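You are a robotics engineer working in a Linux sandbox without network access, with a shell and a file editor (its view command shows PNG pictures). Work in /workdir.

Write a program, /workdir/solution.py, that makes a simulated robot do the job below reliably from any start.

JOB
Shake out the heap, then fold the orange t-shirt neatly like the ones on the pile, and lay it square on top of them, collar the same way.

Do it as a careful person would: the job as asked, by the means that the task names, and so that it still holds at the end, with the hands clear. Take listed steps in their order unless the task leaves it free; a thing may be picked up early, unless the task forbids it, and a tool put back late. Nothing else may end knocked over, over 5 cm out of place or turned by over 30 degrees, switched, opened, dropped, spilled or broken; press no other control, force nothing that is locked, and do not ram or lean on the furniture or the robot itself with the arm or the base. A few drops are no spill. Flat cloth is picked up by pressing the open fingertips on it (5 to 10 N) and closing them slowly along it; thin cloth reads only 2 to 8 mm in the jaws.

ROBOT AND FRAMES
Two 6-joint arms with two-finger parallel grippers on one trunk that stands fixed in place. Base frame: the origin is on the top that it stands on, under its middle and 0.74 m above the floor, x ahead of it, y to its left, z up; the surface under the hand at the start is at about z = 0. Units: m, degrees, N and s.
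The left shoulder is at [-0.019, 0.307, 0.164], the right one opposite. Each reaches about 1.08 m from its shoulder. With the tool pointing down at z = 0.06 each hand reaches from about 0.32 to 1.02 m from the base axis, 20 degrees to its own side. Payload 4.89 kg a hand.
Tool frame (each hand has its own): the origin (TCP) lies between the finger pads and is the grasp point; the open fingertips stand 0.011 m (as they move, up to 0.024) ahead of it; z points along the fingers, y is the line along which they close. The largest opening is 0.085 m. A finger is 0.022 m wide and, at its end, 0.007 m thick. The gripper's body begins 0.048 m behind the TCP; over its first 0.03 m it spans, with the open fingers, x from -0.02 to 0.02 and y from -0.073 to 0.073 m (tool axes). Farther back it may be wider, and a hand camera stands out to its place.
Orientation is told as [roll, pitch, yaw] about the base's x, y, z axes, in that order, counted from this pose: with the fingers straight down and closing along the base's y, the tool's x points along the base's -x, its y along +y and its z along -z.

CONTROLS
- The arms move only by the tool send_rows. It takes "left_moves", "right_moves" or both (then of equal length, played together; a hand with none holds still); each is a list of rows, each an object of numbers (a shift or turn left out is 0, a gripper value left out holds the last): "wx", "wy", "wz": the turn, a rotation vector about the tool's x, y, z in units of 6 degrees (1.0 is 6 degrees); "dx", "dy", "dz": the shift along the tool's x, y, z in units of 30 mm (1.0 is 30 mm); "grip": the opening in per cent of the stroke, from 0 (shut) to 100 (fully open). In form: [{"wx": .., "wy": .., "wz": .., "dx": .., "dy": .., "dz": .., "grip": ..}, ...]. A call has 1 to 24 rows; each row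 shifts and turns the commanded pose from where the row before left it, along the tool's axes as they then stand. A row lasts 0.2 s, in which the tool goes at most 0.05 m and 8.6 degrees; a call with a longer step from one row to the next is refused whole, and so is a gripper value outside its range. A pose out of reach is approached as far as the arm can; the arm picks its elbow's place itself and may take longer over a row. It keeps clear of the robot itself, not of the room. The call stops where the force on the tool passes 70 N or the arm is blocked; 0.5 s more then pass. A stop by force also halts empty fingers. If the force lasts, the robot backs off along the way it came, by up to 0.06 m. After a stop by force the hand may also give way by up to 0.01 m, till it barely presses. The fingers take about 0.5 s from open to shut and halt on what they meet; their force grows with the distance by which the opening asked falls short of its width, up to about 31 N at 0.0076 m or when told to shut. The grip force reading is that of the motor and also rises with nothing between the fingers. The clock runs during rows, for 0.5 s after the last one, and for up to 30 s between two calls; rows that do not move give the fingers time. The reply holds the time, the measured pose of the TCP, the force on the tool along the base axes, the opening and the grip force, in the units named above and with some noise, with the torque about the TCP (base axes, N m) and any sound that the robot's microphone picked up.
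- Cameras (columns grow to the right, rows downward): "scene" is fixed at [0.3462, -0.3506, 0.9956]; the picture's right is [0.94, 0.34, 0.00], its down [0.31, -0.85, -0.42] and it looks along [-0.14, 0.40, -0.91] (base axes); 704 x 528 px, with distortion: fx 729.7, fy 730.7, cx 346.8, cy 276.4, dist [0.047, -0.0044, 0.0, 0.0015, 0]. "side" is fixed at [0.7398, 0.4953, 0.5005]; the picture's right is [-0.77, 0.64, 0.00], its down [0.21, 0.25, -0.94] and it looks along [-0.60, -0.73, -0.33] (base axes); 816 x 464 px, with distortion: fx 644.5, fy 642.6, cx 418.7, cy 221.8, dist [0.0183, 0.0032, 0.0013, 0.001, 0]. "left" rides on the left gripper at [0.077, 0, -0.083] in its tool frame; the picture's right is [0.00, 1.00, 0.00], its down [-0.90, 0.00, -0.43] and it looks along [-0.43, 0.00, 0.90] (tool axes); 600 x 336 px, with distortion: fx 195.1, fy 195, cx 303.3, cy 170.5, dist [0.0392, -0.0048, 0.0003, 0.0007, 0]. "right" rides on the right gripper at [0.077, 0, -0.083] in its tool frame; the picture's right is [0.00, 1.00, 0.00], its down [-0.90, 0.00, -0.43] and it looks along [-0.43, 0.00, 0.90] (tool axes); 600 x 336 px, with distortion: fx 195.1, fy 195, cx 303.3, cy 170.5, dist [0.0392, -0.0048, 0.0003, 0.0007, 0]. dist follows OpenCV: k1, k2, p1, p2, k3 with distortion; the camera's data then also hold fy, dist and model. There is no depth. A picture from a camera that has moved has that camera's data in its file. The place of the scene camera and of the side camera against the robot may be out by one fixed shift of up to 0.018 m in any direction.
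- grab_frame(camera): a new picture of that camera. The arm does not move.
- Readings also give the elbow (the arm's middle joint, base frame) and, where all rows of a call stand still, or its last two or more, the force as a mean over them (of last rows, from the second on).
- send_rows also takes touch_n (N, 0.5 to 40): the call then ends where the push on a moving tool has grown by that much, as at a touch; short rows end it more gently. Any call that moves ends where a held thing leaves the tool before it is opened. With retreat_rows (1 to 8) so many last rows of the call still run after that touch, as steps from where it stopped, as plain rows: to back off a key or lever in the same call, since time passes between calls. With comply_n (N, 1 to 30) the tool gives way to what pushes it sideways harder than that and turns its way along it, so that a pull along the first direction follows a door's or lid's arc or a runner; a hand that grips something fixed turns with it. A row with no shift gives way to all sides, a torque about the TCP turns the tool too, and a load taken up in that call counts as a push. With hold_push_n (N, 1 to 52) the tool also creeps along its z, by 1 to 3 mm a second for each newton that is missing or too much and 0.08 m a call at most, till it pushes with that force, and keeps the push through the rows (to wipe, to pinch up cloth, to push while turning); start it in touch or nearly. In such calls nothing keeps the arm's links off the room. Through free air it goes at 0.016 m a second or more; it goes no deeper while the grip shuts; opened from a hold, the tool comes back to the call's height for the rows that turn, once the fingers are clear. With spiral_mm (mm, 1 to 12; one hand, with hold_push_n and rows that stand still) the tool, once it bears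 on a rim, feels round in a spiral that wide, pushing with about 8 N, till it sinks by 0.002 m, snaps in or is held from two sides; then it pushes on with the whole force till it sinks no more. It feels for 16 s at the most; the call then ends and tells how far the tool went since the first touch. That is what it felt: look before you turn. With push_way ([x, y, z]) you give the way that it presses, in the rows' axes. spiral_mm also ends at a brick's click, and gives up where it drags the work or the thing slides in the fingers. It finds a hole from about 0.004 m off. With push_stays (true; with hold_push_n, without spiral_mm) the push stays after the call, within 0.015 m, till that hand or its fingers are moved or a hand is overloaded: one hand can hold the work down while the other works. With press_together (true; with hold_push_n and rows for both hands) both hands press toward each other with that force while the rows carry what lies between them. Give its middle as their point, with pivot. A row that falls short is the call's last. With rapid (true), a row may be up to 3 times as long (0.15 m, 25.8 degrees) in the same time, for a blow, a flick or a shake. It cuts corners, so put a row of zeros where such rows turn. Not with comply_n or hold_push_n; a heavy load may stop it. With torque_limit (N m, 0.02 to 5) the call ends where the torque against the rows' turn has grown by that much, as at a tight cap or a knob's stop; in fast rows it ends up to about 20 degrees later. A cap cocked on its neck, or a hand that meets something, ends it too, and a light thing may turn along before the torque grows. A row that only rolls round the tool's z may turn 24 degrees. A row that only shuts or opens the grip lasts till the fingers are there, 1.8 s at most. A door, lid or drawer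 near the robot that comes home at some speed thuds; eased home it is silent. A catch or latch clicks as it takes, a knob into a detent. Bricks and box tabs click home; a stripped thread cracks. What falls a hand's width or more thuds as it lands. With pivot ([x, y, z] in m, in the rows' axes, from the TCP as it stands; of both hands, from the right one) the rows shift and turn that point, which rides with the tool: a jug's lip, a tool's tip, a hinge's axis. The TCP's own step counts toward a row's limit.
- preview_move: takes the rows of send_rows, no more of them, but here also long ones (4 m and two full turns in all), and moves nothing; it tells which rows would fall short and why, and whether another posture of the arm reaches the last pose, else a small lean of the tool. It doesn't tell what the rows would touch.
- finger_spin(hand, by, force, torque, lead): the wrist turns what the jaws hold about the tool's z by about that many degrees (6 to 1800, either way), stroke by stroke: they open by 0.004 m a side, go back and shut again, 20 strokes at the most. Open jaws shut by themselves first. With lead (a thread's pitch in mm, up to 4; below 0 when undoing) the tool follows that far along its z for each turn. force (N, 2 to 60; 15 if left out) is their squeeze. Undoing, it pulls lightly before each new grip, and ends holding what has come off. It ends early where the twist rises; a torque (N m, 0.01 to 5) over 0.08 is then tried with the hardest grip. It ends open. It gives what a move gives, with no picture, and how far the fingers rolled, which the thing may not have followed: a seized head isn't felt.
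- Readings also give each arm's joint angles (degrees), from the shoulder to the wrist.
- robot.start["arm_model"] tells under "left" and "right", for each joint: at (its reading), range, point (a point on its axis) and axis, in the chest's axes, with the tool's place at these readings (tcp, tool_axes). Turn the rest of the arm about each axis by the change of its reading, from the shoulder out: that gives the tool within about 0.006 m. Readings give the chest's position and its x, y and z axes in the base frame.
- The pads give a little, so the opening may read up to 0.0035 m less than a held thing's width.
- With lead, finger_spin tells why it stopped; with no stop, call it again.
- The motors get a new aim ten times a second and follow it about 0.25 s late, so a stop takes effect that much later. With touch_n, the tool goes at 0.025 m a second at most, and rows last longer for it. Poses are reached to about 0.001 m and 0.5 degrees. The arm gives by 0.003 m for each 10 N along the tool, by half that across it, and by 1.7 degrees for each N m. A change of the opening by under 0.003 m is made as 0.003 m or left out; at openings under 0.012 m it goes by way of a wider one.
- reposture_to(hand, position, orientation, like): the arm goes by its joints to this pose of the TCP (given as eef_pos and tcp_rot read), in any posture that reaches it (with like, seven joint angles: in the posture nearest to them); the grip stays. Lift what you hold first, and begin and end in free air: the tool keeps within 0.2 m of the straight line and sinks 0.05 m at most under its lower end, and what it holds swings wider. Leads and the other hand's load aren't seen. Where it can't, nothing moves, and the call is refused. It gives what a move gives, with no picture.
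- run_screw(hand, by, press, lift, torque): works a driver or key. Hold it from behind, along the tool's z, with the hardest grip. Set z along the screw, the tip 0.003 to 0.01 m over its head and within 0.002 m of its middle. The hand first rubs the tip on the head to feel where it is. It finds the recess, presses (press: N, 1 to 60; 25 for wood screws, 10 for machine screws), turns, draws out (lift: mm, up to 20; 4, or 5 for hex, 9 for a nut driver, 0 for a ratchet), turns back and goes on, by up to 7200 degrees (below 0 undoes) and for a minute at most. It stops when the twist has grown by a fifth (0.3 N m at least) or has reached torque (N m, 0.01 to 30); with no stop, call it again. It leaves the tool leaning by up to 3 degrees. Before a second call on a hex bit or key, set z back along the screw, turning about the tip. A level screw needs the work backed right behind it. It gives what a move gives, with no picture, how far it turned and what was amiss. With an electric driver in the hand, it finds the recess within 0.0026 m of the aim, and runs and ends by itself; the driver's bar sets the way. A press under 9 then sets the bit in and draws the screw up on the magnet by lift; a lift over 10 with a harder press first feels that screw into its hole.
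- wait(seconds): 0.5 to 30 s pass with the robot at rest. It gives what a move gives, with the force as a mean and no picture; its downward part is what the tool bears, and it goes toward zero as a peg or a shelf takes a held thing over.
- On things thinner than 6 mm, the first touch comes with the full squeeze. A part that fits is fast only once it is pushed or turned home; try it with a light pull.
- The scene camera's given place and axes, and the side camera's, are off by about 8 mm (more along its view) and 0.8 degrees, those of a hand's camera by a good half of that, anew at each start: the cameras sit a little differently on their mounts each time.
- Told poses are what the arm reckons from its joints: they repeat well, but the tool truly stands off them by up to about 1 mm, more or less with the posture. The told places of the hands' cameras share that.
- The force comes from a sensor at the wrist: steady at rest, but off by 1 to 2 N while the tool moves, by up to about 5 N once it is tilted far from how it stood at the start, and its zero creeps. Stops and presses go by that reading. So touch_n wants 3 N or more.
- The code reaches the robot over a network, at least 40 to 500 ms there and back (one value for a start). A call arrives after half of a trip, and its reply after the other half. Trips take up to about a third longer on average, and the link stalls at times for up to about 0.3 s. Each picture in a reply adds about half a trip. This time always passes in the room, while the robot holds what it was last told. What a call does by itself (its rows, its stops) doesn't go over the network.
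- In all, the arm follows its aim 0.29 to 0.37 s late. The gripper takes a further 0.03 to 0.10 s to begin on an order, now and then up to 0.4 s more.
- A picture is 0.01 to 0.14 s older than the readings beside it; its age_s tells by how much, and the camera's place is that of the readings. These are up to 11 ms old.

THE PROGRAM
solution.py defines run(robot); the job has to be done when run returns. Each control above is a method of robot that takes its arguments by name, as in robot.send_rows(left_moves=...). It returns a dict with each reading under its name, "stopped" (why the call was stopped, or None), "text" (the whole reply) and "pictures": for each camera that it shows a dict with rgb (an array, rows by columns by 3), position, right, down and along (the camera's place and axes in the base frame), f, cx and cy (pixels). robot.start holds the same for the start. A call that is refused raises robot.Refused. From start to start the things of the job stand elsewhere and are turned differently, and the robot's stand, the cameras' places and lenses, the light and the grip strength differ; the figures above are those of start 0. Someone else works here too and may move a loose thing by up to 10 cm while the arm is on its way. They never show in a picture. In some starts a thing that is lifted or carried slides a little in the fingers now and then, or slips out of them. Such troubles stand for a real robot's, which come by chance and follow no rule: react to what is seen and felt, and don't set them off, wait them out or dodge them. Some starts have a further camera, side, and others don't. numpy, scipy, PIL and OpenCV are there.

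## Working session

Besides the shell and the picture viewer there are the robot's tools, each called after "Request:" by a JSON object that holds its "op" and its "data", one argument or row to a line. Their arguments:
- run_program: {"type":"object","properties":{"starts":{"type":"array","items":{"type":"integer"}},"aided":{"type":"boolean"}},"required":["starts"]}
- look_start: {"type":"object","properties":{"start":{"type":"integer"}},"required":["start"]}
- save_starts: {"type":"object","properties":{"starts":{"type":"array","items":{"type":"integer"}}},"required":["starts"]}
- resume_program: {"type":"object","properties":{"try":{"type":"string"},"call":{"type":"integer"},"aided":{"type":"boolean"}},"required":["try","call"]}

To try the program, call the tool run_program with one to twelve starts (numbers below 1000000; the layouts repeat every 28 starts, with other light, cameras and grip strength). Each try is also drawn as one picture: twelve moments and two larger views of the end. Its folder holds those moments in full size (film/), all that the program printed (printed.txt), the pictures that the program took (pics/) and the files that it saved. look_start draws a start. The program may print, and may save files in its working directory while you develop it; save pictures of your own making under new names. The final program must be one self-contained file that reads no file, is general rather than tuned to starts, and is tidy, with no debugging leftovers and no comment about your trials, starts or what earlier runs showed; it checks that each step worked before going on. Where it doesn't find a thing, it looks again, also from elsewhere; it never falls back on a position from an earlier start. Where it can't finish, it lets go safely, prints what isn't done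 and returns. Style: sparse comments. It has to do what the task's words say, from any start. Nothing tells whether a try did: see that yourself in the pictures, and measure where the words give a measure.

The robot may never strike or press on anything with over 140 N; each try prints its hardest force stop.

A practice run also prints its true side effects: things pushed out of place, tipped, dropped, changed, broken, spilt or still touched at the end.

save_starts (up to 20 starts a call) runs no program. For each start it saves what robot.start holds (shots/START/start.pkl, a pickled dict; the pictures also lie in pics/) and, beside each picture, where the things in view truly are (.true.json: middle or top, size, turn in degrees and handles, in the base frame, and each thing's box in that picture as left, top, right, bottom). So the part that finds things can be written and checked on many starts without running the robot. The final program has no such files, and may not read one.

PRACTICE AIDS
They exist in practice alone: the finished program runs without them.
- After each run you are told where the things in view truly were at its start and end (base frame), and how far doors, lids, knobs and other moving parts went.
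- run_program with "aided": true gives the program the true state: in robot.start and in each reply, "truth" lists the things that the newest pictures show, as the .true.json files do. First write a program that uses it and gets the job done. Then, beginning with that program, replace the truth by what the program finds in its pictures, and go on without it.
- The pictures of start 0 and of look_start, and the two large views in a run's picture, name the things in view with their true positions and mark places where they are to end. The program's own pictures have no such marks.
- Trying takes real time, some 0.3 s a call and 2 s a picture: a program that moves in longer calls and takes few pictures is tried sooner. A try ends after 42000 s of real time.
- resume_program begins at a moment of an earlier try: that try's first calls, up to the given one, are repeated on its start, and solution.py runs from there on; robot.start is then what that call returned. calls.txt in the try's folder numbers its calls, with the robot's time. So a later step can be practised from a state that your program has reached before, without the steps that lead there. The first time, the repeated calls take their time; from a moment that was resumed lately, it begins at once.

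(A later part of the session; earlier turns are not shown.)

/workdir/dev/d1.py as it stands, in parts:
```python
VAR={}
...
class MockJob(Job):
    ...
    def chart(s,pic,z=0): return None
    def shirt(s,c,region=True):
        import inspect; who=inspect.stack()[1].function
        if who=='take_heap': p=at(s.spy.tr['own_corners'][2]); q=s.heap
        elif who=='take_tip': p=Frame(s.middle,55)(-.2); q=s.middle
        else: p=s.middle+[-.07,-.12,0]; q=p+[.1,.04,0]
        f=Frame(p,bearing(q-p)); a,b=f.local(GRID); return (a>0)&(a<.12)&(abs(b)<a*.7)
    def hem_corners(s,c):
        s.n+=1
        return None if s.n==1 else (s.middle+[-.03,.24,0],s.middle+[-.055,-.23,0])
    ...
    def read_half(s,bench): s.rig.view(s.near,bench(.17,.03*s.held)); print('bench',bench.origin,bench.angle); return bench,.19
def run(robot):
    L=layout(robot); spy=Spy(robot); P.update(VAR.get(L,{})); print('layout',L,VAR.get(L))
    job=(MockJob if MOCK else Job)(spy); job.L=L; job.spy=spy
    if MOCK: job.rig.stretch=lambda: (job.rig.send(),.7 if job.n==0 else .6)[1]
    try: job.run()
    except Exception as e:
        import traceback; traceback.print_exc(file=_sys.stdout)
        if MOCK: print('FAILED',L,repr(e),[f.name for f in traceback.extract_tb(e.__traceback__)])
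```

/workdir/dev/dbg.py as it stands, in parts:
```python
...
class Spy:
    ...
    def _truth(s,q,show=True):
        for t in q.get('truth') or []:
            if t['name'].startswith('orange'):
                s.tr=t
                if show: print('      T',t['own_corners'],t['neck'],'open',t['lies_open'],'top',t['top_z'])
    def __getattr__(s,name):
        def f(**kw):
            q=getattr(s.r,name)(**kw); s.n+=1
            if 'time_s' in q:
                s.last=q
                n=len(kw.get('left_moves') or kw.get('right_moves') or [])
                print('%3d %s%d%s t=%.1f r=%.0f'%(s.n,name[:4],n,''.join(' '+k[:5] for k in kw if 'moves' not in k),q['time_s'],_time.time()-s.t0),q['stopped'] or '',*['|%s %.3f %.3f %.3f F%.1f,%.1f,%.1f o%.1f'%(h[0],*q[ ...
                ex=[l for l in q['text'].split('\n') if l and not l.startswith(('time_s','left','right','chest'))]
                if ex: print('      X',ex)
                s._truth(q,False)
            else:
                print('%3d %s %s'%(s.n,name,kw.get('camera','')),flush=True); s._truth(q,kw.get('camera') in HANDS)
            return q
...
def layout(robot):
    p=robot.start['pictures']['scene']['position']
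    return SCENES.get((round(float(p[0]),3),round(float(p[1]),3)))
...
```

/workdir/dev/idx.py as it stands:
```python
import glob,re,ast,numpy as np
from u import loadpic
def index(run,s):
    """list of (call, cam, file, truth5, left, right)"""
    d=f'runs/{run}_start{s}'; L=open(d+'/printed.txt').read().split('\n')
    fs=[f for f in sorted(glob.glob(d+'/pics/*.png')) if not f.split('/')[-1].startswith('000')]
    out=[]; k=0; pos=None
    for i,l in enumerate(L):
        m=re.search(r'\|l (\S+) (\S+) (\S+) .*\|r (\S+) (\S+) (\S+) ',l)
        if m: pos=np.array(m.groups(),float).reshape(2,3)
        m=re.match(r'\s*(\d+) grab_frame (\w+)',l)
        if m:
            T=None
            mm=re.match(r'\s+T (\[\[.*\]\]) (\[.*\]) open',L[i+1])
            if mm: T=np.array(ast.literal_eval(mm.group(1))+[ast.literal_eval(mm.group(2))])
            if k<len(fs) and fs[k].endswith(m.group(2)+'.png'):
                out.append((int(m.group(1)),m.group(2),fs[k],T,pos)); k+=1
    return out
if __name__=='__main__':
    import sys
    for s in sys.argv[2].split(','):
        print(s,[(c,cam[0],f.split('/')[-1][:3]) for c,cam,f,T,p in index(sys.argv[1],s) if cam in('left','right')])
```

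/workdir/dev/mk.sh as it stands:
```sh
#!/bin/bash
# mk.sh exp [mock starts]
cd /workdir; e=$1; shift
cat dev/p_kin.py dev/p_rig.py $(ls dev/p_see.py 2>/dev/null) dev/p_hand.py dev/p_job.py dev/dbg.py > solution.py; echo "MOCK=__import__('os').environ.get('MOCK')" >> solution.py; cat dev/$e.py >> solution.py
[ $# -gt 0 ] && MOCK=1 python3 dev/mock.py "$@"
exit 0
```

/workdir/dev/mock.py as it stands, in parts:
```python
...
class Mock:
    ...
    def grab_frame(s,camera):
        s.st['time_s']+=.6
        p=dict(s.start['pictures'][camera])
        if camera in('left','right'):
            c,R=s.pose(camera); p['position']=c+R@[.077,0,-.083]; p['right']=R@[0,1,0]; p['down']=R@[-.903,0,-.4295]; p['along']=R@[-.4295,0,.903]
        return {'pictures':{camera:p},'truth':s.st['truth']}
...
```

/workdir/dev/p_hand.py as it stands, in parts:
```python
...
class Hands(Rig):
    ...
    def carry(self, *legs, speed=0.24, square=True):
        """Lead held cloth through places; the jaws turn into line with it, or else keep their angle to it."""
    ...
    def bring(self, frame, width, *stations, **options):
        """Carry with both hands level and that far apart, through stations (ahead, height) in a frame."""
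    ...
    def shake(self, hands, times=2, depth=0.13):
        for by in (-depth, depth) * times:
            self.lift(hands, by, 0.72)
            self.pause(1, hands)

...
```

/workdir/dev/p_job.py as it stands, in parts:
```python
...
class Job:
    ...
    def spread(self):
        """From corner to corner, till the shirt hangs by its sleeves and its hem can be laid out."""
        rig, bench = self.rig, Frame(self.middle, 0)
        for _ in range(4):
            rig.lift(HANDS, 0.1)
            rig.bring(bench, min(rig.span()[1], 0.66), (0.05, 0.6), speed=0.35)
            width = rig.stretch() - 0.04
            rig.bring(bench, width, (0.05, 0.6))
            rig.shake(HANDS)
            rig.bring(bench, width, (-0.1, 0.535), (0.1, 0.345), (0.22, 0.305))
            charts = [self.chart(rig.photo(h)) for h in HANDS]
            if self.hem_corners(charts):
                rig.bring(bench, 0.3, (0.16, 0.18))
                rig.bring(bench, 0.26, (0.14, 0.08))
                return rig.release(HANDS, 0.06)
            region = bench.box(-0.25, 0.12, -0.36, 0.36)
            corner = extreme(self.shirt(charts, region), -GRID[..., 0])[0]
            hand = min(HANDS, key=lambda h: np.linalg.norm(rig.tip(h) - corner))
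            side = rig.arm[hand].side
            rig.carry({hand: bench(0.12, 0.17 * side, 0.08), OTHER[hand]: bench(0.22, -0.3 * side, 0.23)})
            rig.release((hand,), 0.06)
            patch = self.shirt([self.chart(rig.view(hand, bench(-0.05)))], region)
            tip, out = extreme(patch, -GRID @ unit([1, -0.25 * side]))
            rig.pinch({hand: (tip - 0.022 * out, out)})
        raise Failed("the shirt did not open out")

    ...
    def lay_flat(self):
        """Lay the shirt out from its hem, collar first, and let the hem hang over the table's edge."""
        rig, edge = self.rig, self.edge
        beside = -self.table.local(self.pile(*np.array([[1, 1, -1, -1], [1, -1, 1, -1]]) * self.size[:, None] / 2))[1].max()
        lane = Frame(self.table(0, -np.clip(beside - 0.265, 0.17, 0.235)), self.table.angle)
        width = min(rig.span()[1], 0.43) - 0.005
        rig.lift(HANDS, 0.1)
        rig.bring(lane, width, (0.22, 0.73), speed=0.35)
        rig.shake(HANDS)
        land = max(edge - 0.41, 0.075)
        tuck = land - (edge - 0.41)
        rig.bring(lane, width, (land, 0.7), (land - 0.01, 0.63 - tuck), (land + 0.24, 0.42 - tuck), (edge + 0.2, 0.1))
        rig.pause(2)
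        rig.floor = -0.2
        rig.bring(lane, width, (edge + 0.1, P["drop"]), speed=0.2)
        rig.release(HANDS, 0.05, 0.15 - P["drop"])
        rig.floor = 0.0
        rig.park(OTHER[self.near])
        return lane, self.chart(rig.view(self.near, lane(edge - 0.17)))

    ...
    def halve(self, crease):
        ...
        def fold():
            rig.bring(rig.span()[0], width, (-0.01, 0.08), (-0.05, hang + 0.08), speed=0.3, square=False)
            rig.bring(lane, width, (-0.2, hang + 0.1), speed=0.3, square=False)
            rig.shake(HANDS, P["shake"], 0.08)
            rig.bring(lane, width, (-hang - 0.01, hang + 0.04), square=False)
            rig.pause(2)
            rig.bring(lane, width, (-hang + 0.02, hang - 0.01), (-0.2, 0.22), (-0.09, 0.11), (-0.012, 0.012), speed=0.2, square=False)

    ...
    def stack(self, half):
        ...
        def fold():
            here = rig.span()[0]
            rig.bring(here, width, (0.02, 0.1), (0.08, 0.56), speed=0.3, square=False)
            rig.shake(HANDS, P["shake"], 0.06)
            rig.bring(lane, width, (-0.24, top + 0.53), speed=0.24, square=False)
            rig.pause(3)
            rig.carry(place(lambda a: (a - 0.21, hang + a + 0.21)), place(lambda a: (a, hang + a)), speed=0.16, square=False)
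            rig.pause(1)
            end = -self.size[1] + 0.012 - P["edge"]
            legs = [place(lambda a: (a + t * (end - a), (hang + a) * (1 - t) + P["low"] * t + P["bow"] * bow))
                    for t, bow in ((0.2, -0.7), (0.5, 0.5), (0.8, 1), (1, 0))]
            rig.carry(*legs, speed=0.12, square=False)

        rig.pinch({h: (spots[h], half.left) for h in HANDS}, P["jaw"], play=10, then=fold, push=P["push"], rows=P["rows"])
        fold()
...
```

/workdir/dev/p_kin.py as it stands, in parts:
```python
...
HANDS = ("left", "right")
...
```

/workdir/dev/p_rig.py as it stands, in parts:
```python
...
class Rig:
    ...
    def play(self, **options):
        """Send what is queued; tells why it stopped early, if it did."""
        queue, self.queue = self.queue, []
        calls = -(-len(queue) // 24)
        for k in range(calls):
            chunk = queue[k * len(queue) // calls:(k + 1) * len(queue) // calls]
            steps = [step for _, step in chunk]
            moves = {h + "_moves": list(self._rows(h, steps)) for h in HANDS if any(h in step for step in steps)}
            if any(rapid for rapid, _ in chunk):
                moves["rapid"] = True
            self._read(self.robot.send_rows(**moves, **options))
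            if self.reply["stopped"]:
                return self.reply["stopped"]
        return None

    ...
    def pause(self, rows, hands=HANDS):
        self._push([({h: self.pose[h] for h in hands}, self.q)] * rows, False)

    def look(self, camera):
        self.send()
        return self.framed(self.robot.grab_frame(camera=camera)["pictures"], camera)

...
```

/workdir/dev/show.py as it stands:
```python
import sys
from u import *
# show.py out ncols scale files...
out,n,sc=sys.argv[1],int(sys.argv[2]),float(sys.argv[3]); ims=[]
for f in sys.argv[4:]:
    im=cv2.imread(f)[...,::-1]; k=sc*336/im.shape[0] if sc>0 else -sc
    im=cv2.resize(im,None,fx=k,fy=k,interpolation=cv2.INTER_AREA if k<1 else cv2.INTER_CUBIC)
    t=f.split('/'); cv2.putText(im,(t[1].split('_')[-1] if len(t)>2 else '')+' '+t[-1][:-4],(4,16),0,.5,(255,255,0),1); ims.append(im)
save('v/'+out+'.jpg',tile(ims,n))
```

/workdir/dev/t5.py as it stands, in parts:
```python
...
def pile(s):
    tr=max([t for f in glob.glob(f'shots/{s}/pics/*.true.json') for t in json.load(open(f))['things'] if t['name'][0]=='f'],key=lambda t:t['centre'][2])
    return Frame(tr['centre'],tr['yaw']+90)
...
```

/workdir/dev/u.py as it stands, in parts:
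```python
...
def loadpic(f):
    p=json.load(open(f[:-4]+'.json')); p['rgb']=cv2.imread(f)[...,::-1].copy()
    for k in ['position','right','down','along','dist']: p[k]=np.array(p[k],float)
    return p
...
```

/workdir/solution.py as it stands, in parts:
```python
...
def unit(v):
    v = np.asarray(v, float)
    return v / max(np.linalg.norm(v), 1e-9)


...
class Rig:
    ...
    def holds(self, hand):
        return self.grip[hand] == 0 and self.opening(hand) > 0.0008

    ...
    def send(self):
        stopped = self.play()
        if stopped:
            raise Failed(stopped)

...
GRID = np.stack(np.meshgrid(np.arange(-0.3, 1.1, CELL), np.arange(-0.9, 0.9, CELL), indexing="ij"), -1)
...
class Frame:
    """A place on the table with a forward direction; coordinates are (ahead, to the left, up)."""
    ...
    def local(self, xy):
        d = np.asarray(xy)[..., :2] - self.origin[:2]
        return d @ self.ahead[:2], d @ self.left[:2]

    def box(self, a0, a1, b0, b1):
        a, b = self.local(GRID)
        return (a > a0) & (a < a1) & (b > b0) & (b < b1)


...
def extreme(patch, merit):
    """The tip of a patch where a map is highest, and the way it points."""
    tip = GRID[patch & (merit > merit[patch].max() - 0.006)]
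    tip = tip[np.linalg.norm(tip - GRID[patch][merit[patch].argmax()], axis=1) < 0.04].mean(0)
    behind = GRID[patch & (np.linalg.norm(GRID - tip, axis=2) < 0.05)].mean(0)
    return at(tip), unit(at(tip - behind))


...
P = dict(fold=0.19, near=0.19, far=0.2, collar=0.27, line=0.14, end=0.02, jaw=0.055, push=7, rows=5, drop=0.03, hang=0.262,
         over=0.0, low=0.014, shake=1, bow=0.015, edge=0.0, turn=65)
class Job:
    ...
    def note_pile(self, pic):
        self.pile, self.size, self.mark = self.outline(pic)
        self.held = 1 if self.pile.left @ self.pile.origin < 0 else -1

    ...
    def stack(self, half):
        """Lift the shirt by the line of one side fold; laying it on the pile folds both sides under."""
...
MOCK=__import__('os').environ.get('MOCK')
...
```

```bash
cd /workdir; python3 - <<'EOF'
s=open('dev/p_rig.py').read()
s=s.replace('''        queue, self.queue = self.queue, []
        calls = -(-len(queue) // 24)
        for k in range(calls):
            chunk = queue[k * len(queue) // calls:(k + 1) * len(queue) // calls]
''','''        runs = [list(run) for moving, run in itertools.groupby(self.queue, bool) if moving]
        self.queue, chunks = [], []
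        for run in runs:
            calls = -(-len(run) // 24)
            chunks += [run[k * len(run) // calls:(k + 1) * len(run) // calls] for k in range(calls)]
        for chunk in chunks:
''')
s=s.replace('''    def look(self, camera):''','''    def settle(self):
        """End the call here, which leaves the cloth a moment to come to rest."""
        self.queue.append(None)

    def look(self, camera):''')
open('dev/p_rig.py','w').write(s)
s=open('dev/p_job.py').read()
s=s.replace('''        rig.shake(HANDS)
        land =''','''        rig.shake(HANDS)
        rig.settle()
        land =''')
s=s.replace('''        rig.pause(2)
        rig.floor''','''        rig.settle()
        rig.floor''')
s=s.replace('''            rig.bring(lane, width, (-0.2, hang + 0.1)''','''            rig.settle()
            rig.bring(lane, width, (-0.2, hang + 0.1)''')
s=s.replace('''            rig.pause(2)
            rig.bring(lane, width, (-hang + 0.02''','''            rig.settle()
            rig.bring(lane, width, (-hang + 0.02''')
s=s.replace('''            rig.bring(lane, width, (-0.24, top''','''            rig.settle()
            rig.bring(lane, width, (-0.24, top''')
s=s.replace("            rig.pause(3)\n","            rig.pause(2)\n            rig.settle()\n").replace("            rig.pause(1)\n            end","            rig.settle()\n            end")
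s=s.replace('''            rig.carry(*legs, speed=0.12, square=False)
''','''            rig.carry(*legs, speed=0.12, square=False)
            rig.settle()
''')
open('dev/p_job.py','w').write(s)
s=open('dev/d1.py').read()
s=s.replace("return (a>0)&(a<.12)&(abs(b)<a*.7)","return (a>0)&(a<.12)&(abs(b)<a*.5)|(np.hypot(a-.15,b)<.09)")
open('dev/d1.py','w').write(s)
EOF
dev/mk.sh d1; (MOCK=1 python3 dev/mock.py $(seq 0 13) > v/m0.txt 2>&1 &  MOCK=1 python3 dev/mock.py $(seq 14 27) > v/m1.txt 2>&1; wait); cat v/m0.txt v/m1.txt | grep -E '^(layout|FAILED|turn|bench)' | sed 's/np.float64//g' | tr '\n' ' ' | sed 's/layout/\nlayout/g' | cut -c1-250
```

```text
layout 0 None bench [ 0.39 -0.13  0.  ] 110 turn {'left': (-0.012), 'right': (0.0)} 
layout 1 None bench [ 0.39 -0.13  0.  ] 110 turn {'left': (0.0), 'right': (0.0)} 
layout 2 None bench [ 0.37 -0.06  0.  ] 110 turn {'left': (0.0), 'right': (0.0)} 
layout 3 None bench [ 0.4  -0.12  0.  ] 110 turn {'left': (0.0), 'right': (0.0)} 
layout 4 None bench [0.55 0.08 0.  ] 135 turn {'left': (0.0), 'right': (-0.074)} 
layout 5 None bench [ 0.39 -0.14  0.  ] 110 turn {'left': (0.0), 'right': (0.0)} 
layout 6 None bench [ 0.39 -0.13  0.  ] 110 turn {'left': (0.0), 'right': (0.0)} 
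layout 7 None bench [ 0.39 -0.13  0.  ] 110 turn {'left': (-0.008), 'right': (0.0)} 
layout 8 None bench [ 0.47 -0.22  0.  ] 110 turn {'left': (-0.038), 'right': (0.0)} 
layout 9 None bench [ 0.39 -0.13  0.  ] 110 turn {'left': (-0.014), 'right': (0.0)} 
layout 10 None bench [ 0.4  -0.12  0.  ] 110 turn {'left': (0.0), 'right': (0.0)} 
layout 11 None bench [ 0.39 -0.13  0.  ] 110 turn {'left': (-0.01), 'right': (0.0)} 
layout 12 None bench [ 0.39 -0.13  0.  ] 110 turn {'left': (0.0), 'right': (0.0)} 
layout 13 None bench [ 0.37 -0.1   0.  ] 110 turn {'left': (0.0), 'right': (0.0)} 
layout 14 None bench [ 0.39 -0.13  0.  ] 110 turn {'left': (0.0), 'right': (0.0)} 
layout 15 None bench [ 0.38 -0.08  0.  ] 110 turn {'left': (0.0), 'right': (0.0)} 
layout 16 None bench [ 0.39 -0.13  0.  ] 110 turn {'left': (-0.004), 'right': (0.0)} 
layout 17 None bench [ 0.39 -0.13  0.  ] 110 turn {'left': (0.0), 'right': (0.0)} 
layout 18 None bench [ 0.39 -0.13  0.  ] 110 turn {'left': (0.0), 'right': (0.0)} 
layout 19 None bench [ 0.39 -0.13  0.  ] 110 turn {'left': (0.0), 'right': (0.0)} 
layout 20 None bench [ 0.39 -0.13  0.  ] 110 turn {'left': (0.0), 'right': (0.0)} 
layout 21 None bench [ 0.39 -0.13  0.  ] 110 turn {'left': (0.0), 'right': (0.0)} 
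layout 22 None bench [ 0.39 -0.13  0.  ] 110 turn {'left': (-0.024), 'right': (0.0)} 
layout 23 None bench [ 0.39 -0.13  0.  ] 110 turn {'left': (0.0), 'right': (0.0)} 
layout 24 None bench [ 0.39 -0.13  0.  ] 110 turn {'left': (-0.006), 'right': (0.0)} 
layout 25 None bench [ 0.39 -0.13  0.  ] 110 turn {'left': (0.0), 'right': (0.0)} 
layout 26 None bench [ 0.37 -0.06  0.  ] 110 turn {'left': (0.0), 'right': (0.0)} 
layout 27 None bench [ 0.39 -0.13  0.  ] 110 turn {'left': (-0.002), 'right': (0.0)} 
```

```bash
cd /workdir; python3 - <<'EOF'
s=open('dev/d1.py').read()
s=s.replace("VAR={}","""VAR={1:{},2:dict(drop=-.08,collar=.30),5:dict(jaw=.04),6:dict(jaw=.07,push=10),7:dict(near=.14,shake=0),9:dict(collar=.245,rows=8),12:dict(over=.015,bow=0),
 13:dict(jaw=.03,push=10,drop=-.08),14:dict(bow=.03,shake=2),17:dict(collar=.30,fold=.18),21:dict(low=.025,hang=.25),4:{}}""")
a=s.index("def run(robot):")
s=s[:a]+'''def run(robot):
    import pickle,traceback,inspect
    out=_sys.stdout
    if not MOCK: _sys.stdout=open('log.txt','w')
    L=layout(robot); spy=Spy(robot); P.update(VAR.get(L,{})); print('layout',L,VAR.get(L))
    job=(MockJob if MOCK else Job)(spy); job.L=L; job.spy=spy; rig=job.rig; meta=[]; msg='ok'
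    if MOCK: rig.stretch=lambda: (rig.send(),.7 if job.n==0 else .6)[1]
    photo=rig.photo
    def logged(h):
        pic=photo(h); meta.append(dict({k:v for k,v in pic.items() if k!='rgb'},call=spy.n,cam=h,truth=spy.tr,who=[f.function for f in inspect.stack()[1:4]])); return pic
    rig.photo=logged
    read=rig._read
    def watched(reply):
        read(reply); names=[f.function for f in inspect.stack()]
        if not MOCK and {'halve','stack'}&set(names) and 'view' not in names and (rig.holds('left') or rig.holds('right')) and rig.tip('left')[2]>.02 and 'pinch' not in names:
            for c in ('side','scene'):
                if c in robot.start['pictures']: spy.grab_frame(camera=c)
    rig._read=watched
    for name in ('survey','take_heap','take_tip','spread','take_hem','lay_flat','halve','read_half','stack'):
        def wrap(f,name=name):
            def g(*a,**k):
                print('==',name,flush=True); r=f(*a,**k)
                if name=='survey':
                    print('edge',job.table.angle,job.edge,'top',job.top,'bias',rig.bias[job.near],'pile',job.pile.origin,job.pile.angle,job.size,'mark',job.pile.local(job.mark.origin),[t for t in robot.start.get('truth',[]) if t['name'][0]=='f'])
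                return r
            return g
        setattr(job,name,wrap(getattr(job,name)))
    try: job.run()
    except Exception as e:
        traceback.print_exc(file=_sys.stdout); msg='FAILED %r %s'%(e,[f.name for f in traceback.extract_tb(e.__traceback__) if f.name!='g'][2:4])
        if MOCK: print(msg)
    if not MOCK:
        for c in ('side','scene'):
            if c in robot.start['pictures']: q=spy.grab_frame(camera=c)
        print('END',q.get('truth'))
        pickle.dump(dict(meta=meta,pile=job.pile and (job.pile.origin,job.pile.angle,job.size,job.top),end=q.get('truth')),open('meta.pkl','wb'))
        _sys.stdout.close(); _sys.stdout=out; print(L,msg)
'''
open('dev/d1.py','w').write(s)
s=open('dev/dbg.py').read()
s=s.replace("s._truth(q,kw.get('camera') in HANDS)","s._truth(q,kw.get('camera')!='side')")
open('dev/dbg.py','w').write(s)
EOF
dev/mk.sh d1; for i in 1 2 5 6 7 9 12 13 14 17 21 4; do MOCK=1 python3 dev/mock.py $i 2>&1 | grep -E '^(layout|FAILED|Trace|.*Error)' | tr '\n' ' '; echo; done
cat > dev/t7.py <<'EOF'
# run the job's vision on stored 006 pictures
import sys,json
from u import loadpic
from idx import index
G={}; exec(open('solution.py').read(),G); globals().update({k:v for k,v in G.items() if k!='__builtins__'})
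for s in [1,2,5,6,7,8,9,11,16,22,24,26]:
    I=[i for i in index('006',s) if i[1] in('left','right')]
    j=Job.__new__(Job); j.top=.04; j.edge=.5 if s in(2,26) else .45; j.table=Frame((0,0),45); j.middle=j.table(j.edge-.245,-.235); j.note_pile(loadpic(I[1][2]))
    prs=[k for k in range(2,len(I)-2) if I[k][1]=='left' and I[k+1][1]=='right' and I[k+1][0]==I[k][0]+1][:1 if s==5 else 2]
    o=[]
    for k in prs:
        cs=[j.chart(loadpic(I[k+n][2])) for n in (0,1)]; h=j.hem_corners(cs); c=j.chart(loadpic(I[k+2][2])); T=I[k+2][3]
        if h:
            h=j.hem_corners([c]); o.append(('hem',h and [np.round(min(T[:2]-p,key=np.linalg.norm)[:2],3) for p in h]))
        else:
            side=-1 if I[k+2][1]=='right' else 1
            tip,out=extreme(j.shirt([c],Frame(j.middle,0).box(-.25,.12,-.36,.36)),-GRID@unit([1,-.25*side])); o.append(('corner',np.round(min(T[:4]-tip,key=np.linalg.norm)[:2],3),np.round(out,1)))
    print(s,o)
EOF
python3 dev/t7.py | sed 's/array//g'
```

```text
layout 1 {} 
layout 2 {'drop': -0.08, 'collar': 0.3} 
layout 5 {'jaw': 0.04} 
layout 6 {'jaw': 0.07, 'push': 10} 
layout 7 {'near': 0.14, 'shake': 0} 
layout 9 {'collar': 0.245, 'rows': 8} 
layout 12 {'over': 0.015, 'bow': 0} 
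layout 13 {'jaw': 0.03, 'push': 10, 'drop': -0.08} 
layout 14 {'bow': 0.03, 'shake': 2} 
layout 17 {'collar': 0.3, 'fold': 0.18} 
layout 21 {'low': 0.025, 'hang': 0.25} 
layout 4 {} 
1 [('corner', ([-0.001,  0.02 ]), ([-0.9, -0.5,  0. ])), ('hem', [([-0.003,  0.002]), ([-0.003,  0.001])])]
2 [('corner', ([-0.007,  0.013]), ([-0.9, -0.5,  0. ])), ('hem', [([0.002, 0.01 ]), ([0.02 , 0.003])])]
5 [('hem', [([0.002, 0.006]), ([ 0.004, -0.005])])]
6 [('corner', ([-0.004,  0.012]), ([-0.9, -0.4,  0. ])), ('hem', [([-0.007,  0.007]), ([ 0.006, -0.008])])]
7 [('corner', ([-0.016,  0.009]), ([-0.8, -0.6,  0. ])), ('hem', [([-0.007, -0.005]), ([0.029, 0.028])])]
8 [('corner', ([-0.007,  0.016]), ([-0.9, -0.5,  0. ])), ('hem', [([-0.007,  0.004]), ([-0.008, -0.005])])]
9 [('corner', ([-0.006,  0.02 ]), ([-0.9, -0.5,  0. ])), ('hem', [([-0.001, -0.007]), ([ 0.001, -0.015])])]
11 [('corner', ([-0.   ,  0.021]), ([-0.9, -0.5,  0. ])), ('hem', [([-0.001, -0.007]), ([0.029, 0.001])])]
16 [('corner', ([0.003, 0.018]), ([-0.9, -0.5,  0. ])), ('hem', [([-0.002,  0.007]), ([0.003, 0.   ])])]
22 [('corner', ([-0.012,  0.026]), ([-0.9, -0.5,  0. ])), ('hem', [([-0.003,  0.009]), ([-0.003, -0.004])])]
24 [('corner', ([0.002, 0.012]), ([-0.9, -0.5,  0. ])), ('hem', [([-0.006,  0.018]), ([-0.002,  0.   ])])]
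26 [('corner', ([-0.004,  0.013]), ([-0.9, -0.5,  0. ])), ('hem', [([-0.005,  0.011]), ([-0.017, -0.003])])]
```

Request:
{"op": "run_program", "data": {
  "starts": [1,2,5,6,7,9,12,13,14,17,21,4],
  "aided": true
}}

```text
start 1: the program ran to its end; ended at 178 s after 56 calls; force stops 0; side effects: none; picture: runs/007_start1/film.png
truly, at the start (base frame, m): orange t-shirt middle [0.22, -0.123, 0.044], its own corners (two of the hem, then the upper outer ends) [[0.28, -0.051, 0.004], [0.225, -0.144, 0.002], [0.188, 0.022, 0.012], [0.311, -0.116, 0.001]], the middle of its top edge [0.12, -0.178, 0.005], 12% lying open; folded orange t-shirt middle [0.548, -0.406, 0.029], turned -34.0 degrees; folded orange t-shirt middle [0.541, -0.397, 0.009], turned -37.0 degrees
truly, at the end (base frame, m): orange t-shirt middle [0.537, -0.411, 0.052], its own corners (two of the hem, then the upper outer ends) [[0.597, -0.279, 0.048], [0.634, -0.312, 0.04], [0.53, -0.317, 0.04], [0.605, -0.424, 0.048]], the middle of its top edge [0.629, -0.265, 0.043], 27% lying open; folded orange t-shirt middle [0.547, -0.406, 0.029], turned -34.0 degrees; folded orange t-shirt middle [0.541, -0.397, 0.009], turned -37.0 degrees
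1 ok

start 2: the program ran to its end; ended at 195 s after 70 calls; force stops 0; side effects: none; picture: runs/007_start2/film.png
truly, at the start (base frame, m): orange t-shirt middle [0.22, -0.052, 0.044], its own corners (two of the hem, then the upper outer ends) [[0.28, 0.02, 0.004], [0.225, -0.073, 0.002], [0.188, 0.093, 0.012], [0.311, -0.046, 0.001]], the middle of its top edge [0.12, -0.108, 0.005], 12% lying open; folded orange t-shirt middle [0.589, -0.248, 0.029], turned -30.0 degrees; folded orange t-shirt middle [0.585, -0.243, 0.009], turned -32.0 degrees
truly, at the end (base frame, m): orange t-shirt middle [0.572, -0.258, 0.051], its own corners (two of the hem, then the upper outer ends) [[0.626, -0.117, 0.051], [0.661, -0.144, 0.041], [0.531, -0.174, 0.04], [0.63, -0.232, 0.051]], the middle of its top edge [0.657, -0.101, 0.042], 27% lying open; folded orange t-shirt middle [0.589, -0.248, 0.029], turned -30.0 degrees; folded orange t-shirt middle [0.585, -0.243, 0.009], turned -32.0 degrees
2 ok

start 5: the program ran to its end; ended at 156 s after 57 calls; force stops 0; side effects: none; picture: runs/007_start5/film.png
truly, at the start (base frame, m): orange t-shirt middle [0.22, -0.123, 0.044], its own corners (two of the hem, then the upper outer ends) [[0.28, -0.051, 0.004], [0.225, -0.144, 0.002], [0.188, 0.022, 0.012], [0.311, -0.116, 0.001]], the middle of its top edge [0.12, -0.178, 0.005], 12% lying open; folded orange t-shirt middle [0.593, -0.359, 0.029], turned -23.0 degrees; folded orange t-shirt middle [0.594, -0.361, 0.009], turned -25.0 degrees
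truly, at the end (base frame, m): orange t-shirt middle [0.581, -0.373, 0.052], its own corners (two of the hem, then the upper outer ends) [[0.617, -0.238, 0.049], [0.674, -0.264, 0.041], [0.552, -0.302, 0.04], [0.669, -0.337, 0.05]], the middle of its top edge [0.658, -0.21, 0.041], 27% lying open; folded orange t-shirt middle [0.592, -0.359, 0.029], turned -23.0 degrees; folded orange t-shirt middle [0.593, -0.361, 0.009], turned -25.0 degrees
5 ok

start 6: the program ran to its end; ended at 62 s after 28 calls; force stops 0; side effects: visitor tee is still touched; picture: runs/007_start6/film.png
truly, at the start (base frame, m): orange t-shirt middle [0.22, -0.123, 0.044], its own corners (two of the hem, then the upper outer ends) [[0.28, -0.051, 0.004], [0.225, -0.144, 0.002], [0.188, 0.022, 0.012], [0.311, -0.116, 0.001]], the middle of its top edge [0.12, -0.178, 0.005], 12% lying open; folded orange t-shirt middle [0.549, -0.305, 0.029], turned -55.0 degrees; folded orange t-shirt middle [0.55, -0.301, 0.009], turned -57.0 degrees
truly, at the end (base frame, m): orange t-shirt middle [0.534, -0.021, 0.172], its own corners (two of the hem, then the upper outer ends) [[0.538, -0.308, 0.299], [0.563, -0.168, 0.226], [0.532, 0.297, 0.311], [0.43, -0.163, 0.001]], the middle of its top edge [0.582, 0.154, 0.063], 19% lying open; folded orange t-shirt middle [0.549, -0.305, 0.029], turned -55.0 degrees; folded orange t-shirt middle [0.55, -0.301, 0.009], turned -57.0 degrees
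6 FAILED Failed('the shirt is not in view') ['spread', 'hem_corners']

start 7: the program ran to its end; ended at 105 s after 41 calls; force stops 0; side effects: visitor tee on the floor; picture: runs/007_start7/film.png
truly, at the start (base frame, m): orange t-shirt middle [0.22, -0.123, 0.044], its own corners (two of the hem, then the upper outer ends) [[0.28, -0.051, 0.004], [0.225, -0.144, 0.002], [0.188, 0.022, 0.012], [0.311, -0.116, 0.001]], the middle of its top edge [0.12, -0.178, 0.005], 12% lying open; folded orange t-shirt middle [0.61, -0.35, 0.029], turned -43.0 degrees; folded orange t-shirt middle [0.61, -0.343, 0.009], turned -46.0 degrees
truly, at the end (base frame, m): orange t-shirt middle [0.492, 0.119, -0.133], its own corners (two of the hem, then the upper outer ends) [[0.717, -0.086, -0.407], [0.417, 0.257, -0.512], [0.262, 0.392, 0.001], [0.601, -0.018, 0.001]], the middle of its top edge [0.336, 0.03, 0.002], 32% lying open; folded orange t-shirt middle [0.61, -0.35, 0.029], turned -43.0 degrees; folded orange t-shirt middle [0.61, -0.343, 0.009], turned -46.0 degrees
7 FAILED Missed('the fingers caught no cloth') ['halve', 'pinch']

start 9: the program ran to its end; ended at 61 s after 28 calls; force stops 0; side effects: visitor tee is still touched; picture: runs/007_start9/film.png
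truly, at the start (base frame, m): orange t-shirt middle [0.22, -0.123, 0.044], its own corners (two of the hem, then the upper outer ends) [[0.28, -0.051, 0.004], [0.225, -0.144, 0.002], [0.188, 0.022, 0.012], [0.311, -0.116, 0.001]], the middle of its top edge [0.12, -0.178, 0.005], 12% lying open; folded orange t-shirt middle [0.601, -0.354, 0.029], turned -48.0 degrees; folded orange t-shirt middle [0.606, -0.351, 0.009], turned -51.0 degrees
truly, at the end (base frame, m): orange t-shirt middle [0.524, -0.09, 0.214], its own corners (two of the hem, then the upper outer ends) [[0.537, -0.379, 0.223], [0.502, -0.103, 0.002], [0.527, 0.317, 0.314], [0.531, -0.369, 0.318]], the middle of its top edge [0.486, -0.033, 0.17], 17% lying open; folded orange t-shirt middle [0.601, -0.354, 0.029], turned -48.0 degrees; folded orange t-shirt middle [0.606, -0.351, 0.009], turned -51.0 degrees
9 FAILED Failed('the shirt is not in view') ['spread', 'hem_corners']

start 12: the program ran to its end; ended at 88 s after 38 calls; force stops 0; side effects: visitor tee on the floor; picture: runs/007_start12/film.png
truly, at the start (base frame, m): orange t-shirt middle [0.22, -0.123, 0.044], its own corners (two of the hem, then the upper outer ends) [[0.28, -0.051, 0.004], [0.225, -0.144, 0.002], [0.188, 0.022, 0.012], [0.311, -0.116, 0.001]], the middle of its top edge [0.12, -0.178, 0.005], 12% lying open; folded orange t-shirt middle [0.548, -0.371, 0.029], turned -23.0 degrees; folded orange t-shirt middle [0.548, -0.373, 0.009], turned -25.0 degrees
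truly, at the end (base frame, m): orange t-shirt middle [0.47, 0.229, -0.717], its own corners (two of the hem, then the upper outer ends) [[0.561, 0.073, -0.737], [0.308, 0.32, -0.734], [0.286, 0.45, -0.729], [0.677, 0.141, -0.728]], the middle of its top edge [0.545, 0.292, -0.738], 26% lying open
12 FAILED TypeError("'NoneType' object is not callable") ['halve']

start 13: the program ran to its end; ended at 131 s after 47 calls; force stops 0; side effects: none; picture: runs/007_start13/film.png
truly, at the start (base frame, m): orange t-shirt middle [0.22, -0.123, 0.044], its own corners (two of the hem, then the upper outer ends) [[0.28, -0.051, 0.004], [0.225, -0.144, 0.002], [0.188, 0.022, 0.012], [0.311, -0.116, 0.001]], the middle of its top edge [0.12, -0.178, 0.005], 12% lying open; folded orange t-shirt middle [0.559, -0.296, 0.029], turned -36.0 degrees; folded orange t-shirt middle [0.552, -0.285, 0.009], turned -39.0 degrees
truly, at the end (base frame, m): orange t-shirt middle [0.322, 0.036, 0.004], its own corners (two of the hem, then the upper outer ends) [[0.115, 0.035, 0.002], [0.427, 0.207, -0.04], [0.529, 0.119, -0.117], [0.053, -0.005, 0.045]], the middle of its top edge [0.268, 0.189, 0.002], 44% lying open
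13 FAILED Failed('the cloth lies out of reach') ['stack', 'pinch']

start 14: the program ran to its end; ended at 92 s after 38 calls; force stops 0; side effects: visitor tee on the floor; picture: runs/007_start14/film.png
truly, at the start (base frame, m): orange t-shirt middle [0.22, -0.123, 0.044], its own corners (two of the hem, then the upper outer ends) [[0.28, -0.051, 0.004], [0.225, -0.144, 0.002], [0.188, 0.022, 0.012], [0.311, -0.116, 0.001]], the middle of its top edge [0.12, -0.178, 0.005], 12% lying open; folded orange t-shirt middle [0.576, -0.345, 0.029], turned -35.0 degrees; folded orange t-shirt middle [0.569, -0.335, 0.009], turned -38.0 degrees
truly, at the end (base frame, m): orange t-shirt middle [0.537, 0.165, -0.718], its own corners (two of the hem, then the upper outer ends) [[0.689, -0.068, -0.733], [0.421, 0.213, -0.719], [0.398, 0.395, -0.737], [0.759, -0.011, -0.736]], the middle of its top edge [0.588, 0.274, -0.738], 27% lying open
14 FAILED TypeError("'NoneType' object is not callable") ['halve']

start 17: the program ran to its end; ended at 53 s after 27 calls; force stops 0; side effects: visitor tee is still touched; picture: runs/007_start17/film.png
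truly, at the start (base frame, m): orange t-shirt middle [0.22, -0.123, 0.044], its own corners (two of the hem, then the upper outer ends) [[0.28, -0.051, 0.004], [0.225, -0.144, 0.002], [0.188, 0.022, 0.012], [0.311, -0.116, 0.001]], the middle of its top edge [0.12, -0.178, 0.005], 12% lying open; folded orange t-shirt middle [0.555, -0.355, 0.029], turned -26.0 degrees; folded orange t-shirt middle [0.553, -0.354, 0.009], turned -28.0 degrees
truly, at the end (base frame, m): orange t-shirt middle [0.535, -0.059, 0.222], its own corners (two of the hem, then the upper outer ends) [[0.527, -0.299, 0.3], [0.578, -0.173, 0.212], [0.524, 0.285, 0.311], [0.572, -0.296, 0.273]], the middle of its top edge [0.482, -0.009, 0.169], 20% lying open; folded orange t-shirt middle [0.555, -0.355, 0.029], turned -26.0 degrees; folded orange t-shirt middle [0.553, -0.354, 0.009], turned -28.0 degrees
17 FAILED Failed('the shirt is not in view') ['spread', 'hem_corners']

start 21: the program ran to its end; ended at 116 s after 41 calls; force stops 0; side effects: visitor tee is still touched; picture: runs/007_start21/film.png
truly, at the start (base frame, m): orange t-shirt middle [0.22, -0.123, 0.044], its own corners (two of the hem, then the upper outer ends) [[0.28, -0.051, 0.004], [0.225, -0.144, 0.002], [0.188, 0.022, 0.012], [0.311, -0.116, 0.001]], the middle of its top edge [0.12, -0.178, 0.005], 12% lying open; folded orange t-shirt middle [0.559, -0.315, 0.029], turned -34.0 degrees; folded orange t-shirt middle [0.552, -0.306, 0.009], turned -37.0 degrees
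truly, at the end (base frame, m): orange t-shirt middle [0.408, 0.122, -0.067], its own corners (two of the hem, then the upper outer ends) [[0.661, 0.018, -0.314], [0.34, 0.342, -0.356], [0.142, 0.222, 0.001], [0.53, -0.101, 0.009]], the middle of its top edge [0.251, -0.05, 0.002], 46% lying open; folded orange t-shirt middle [0.559, -0.315, 0.029], turned -34.0 degrees; folded orange t-shirt middle [0.552, -0.306, 0.009], turned -37.0 degrees
21 FAILED Missed('the fingers caught no cloth') ['halve', 'pinch']

start 4: the program ran to its end; ended at 7 s after 8 calls; force stops 0; side effects: none; picture: runs/007_start4/film.png
truly, at the start (base frame, m): orange t-shirt middle [0.194, 0.149, 0.044], its own corners (two of the hem, then the upper outer ends) [[0.122, 0.21, 0.004], [0.215, 0.155, 0.002], [0.048, 0.117, 0.012], [0.187, 0.24, 0.001]], the middle of its top edge [0.249, 0.049, 0.005], 12% lying open; folded orange t-shirt middle [0.441, 0.491, 0.029], turned 67.0 degrees; folded orange t-shirt middle [0.442, 0.491, 0.009], turned 64.0 degrees
truly, at the end (base frame, m): orange t-shirt middle [0.194, 0.149, 0.044], its own corners (two of the hem, then the upper outer ends) [[0.122, 0.21, 0.004], [0.215, 0.155, 0.002], [0.048, 0.117, 0.012], [0.187, 0.24, 0.001]], the middle of its top edge [0.249, 0.049, 0.005], 12% lying open
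4 FAILED Failed('pose out of reach') ['survey', 'gauge']
```

```bash
cd /workdir; cp solution.py dev/sol_007.py; ls runs/007_start1 runs/007_start1/pics | grep -v json; f(){ ls runs/007_start$1/pics/*_$2.png | tail -1; }; python3 dev/show.py a 3 1.3 $(f 1 right) $(f 2 right) $(f 5 right) $(f 1 side) $(f 2 side) $(f 5 side)
```

```text
runs/007_start1:
calls.txt
film
film.png
log.txt
meta.pkl
pics
printed.txt
solution.py

runs/007_start1/pics:
000_left.png
000_right.png
000_scene.png
000_side.png
002_left.png
003_right.png
006_right.png
008_right.png
011_right.png
014_left.png
022_right.png
033_left.png
034_right.png
039_left.png
051_right.png
061_right.png
063_right.png
076_right.png
077_side.png
078_scene.png
```

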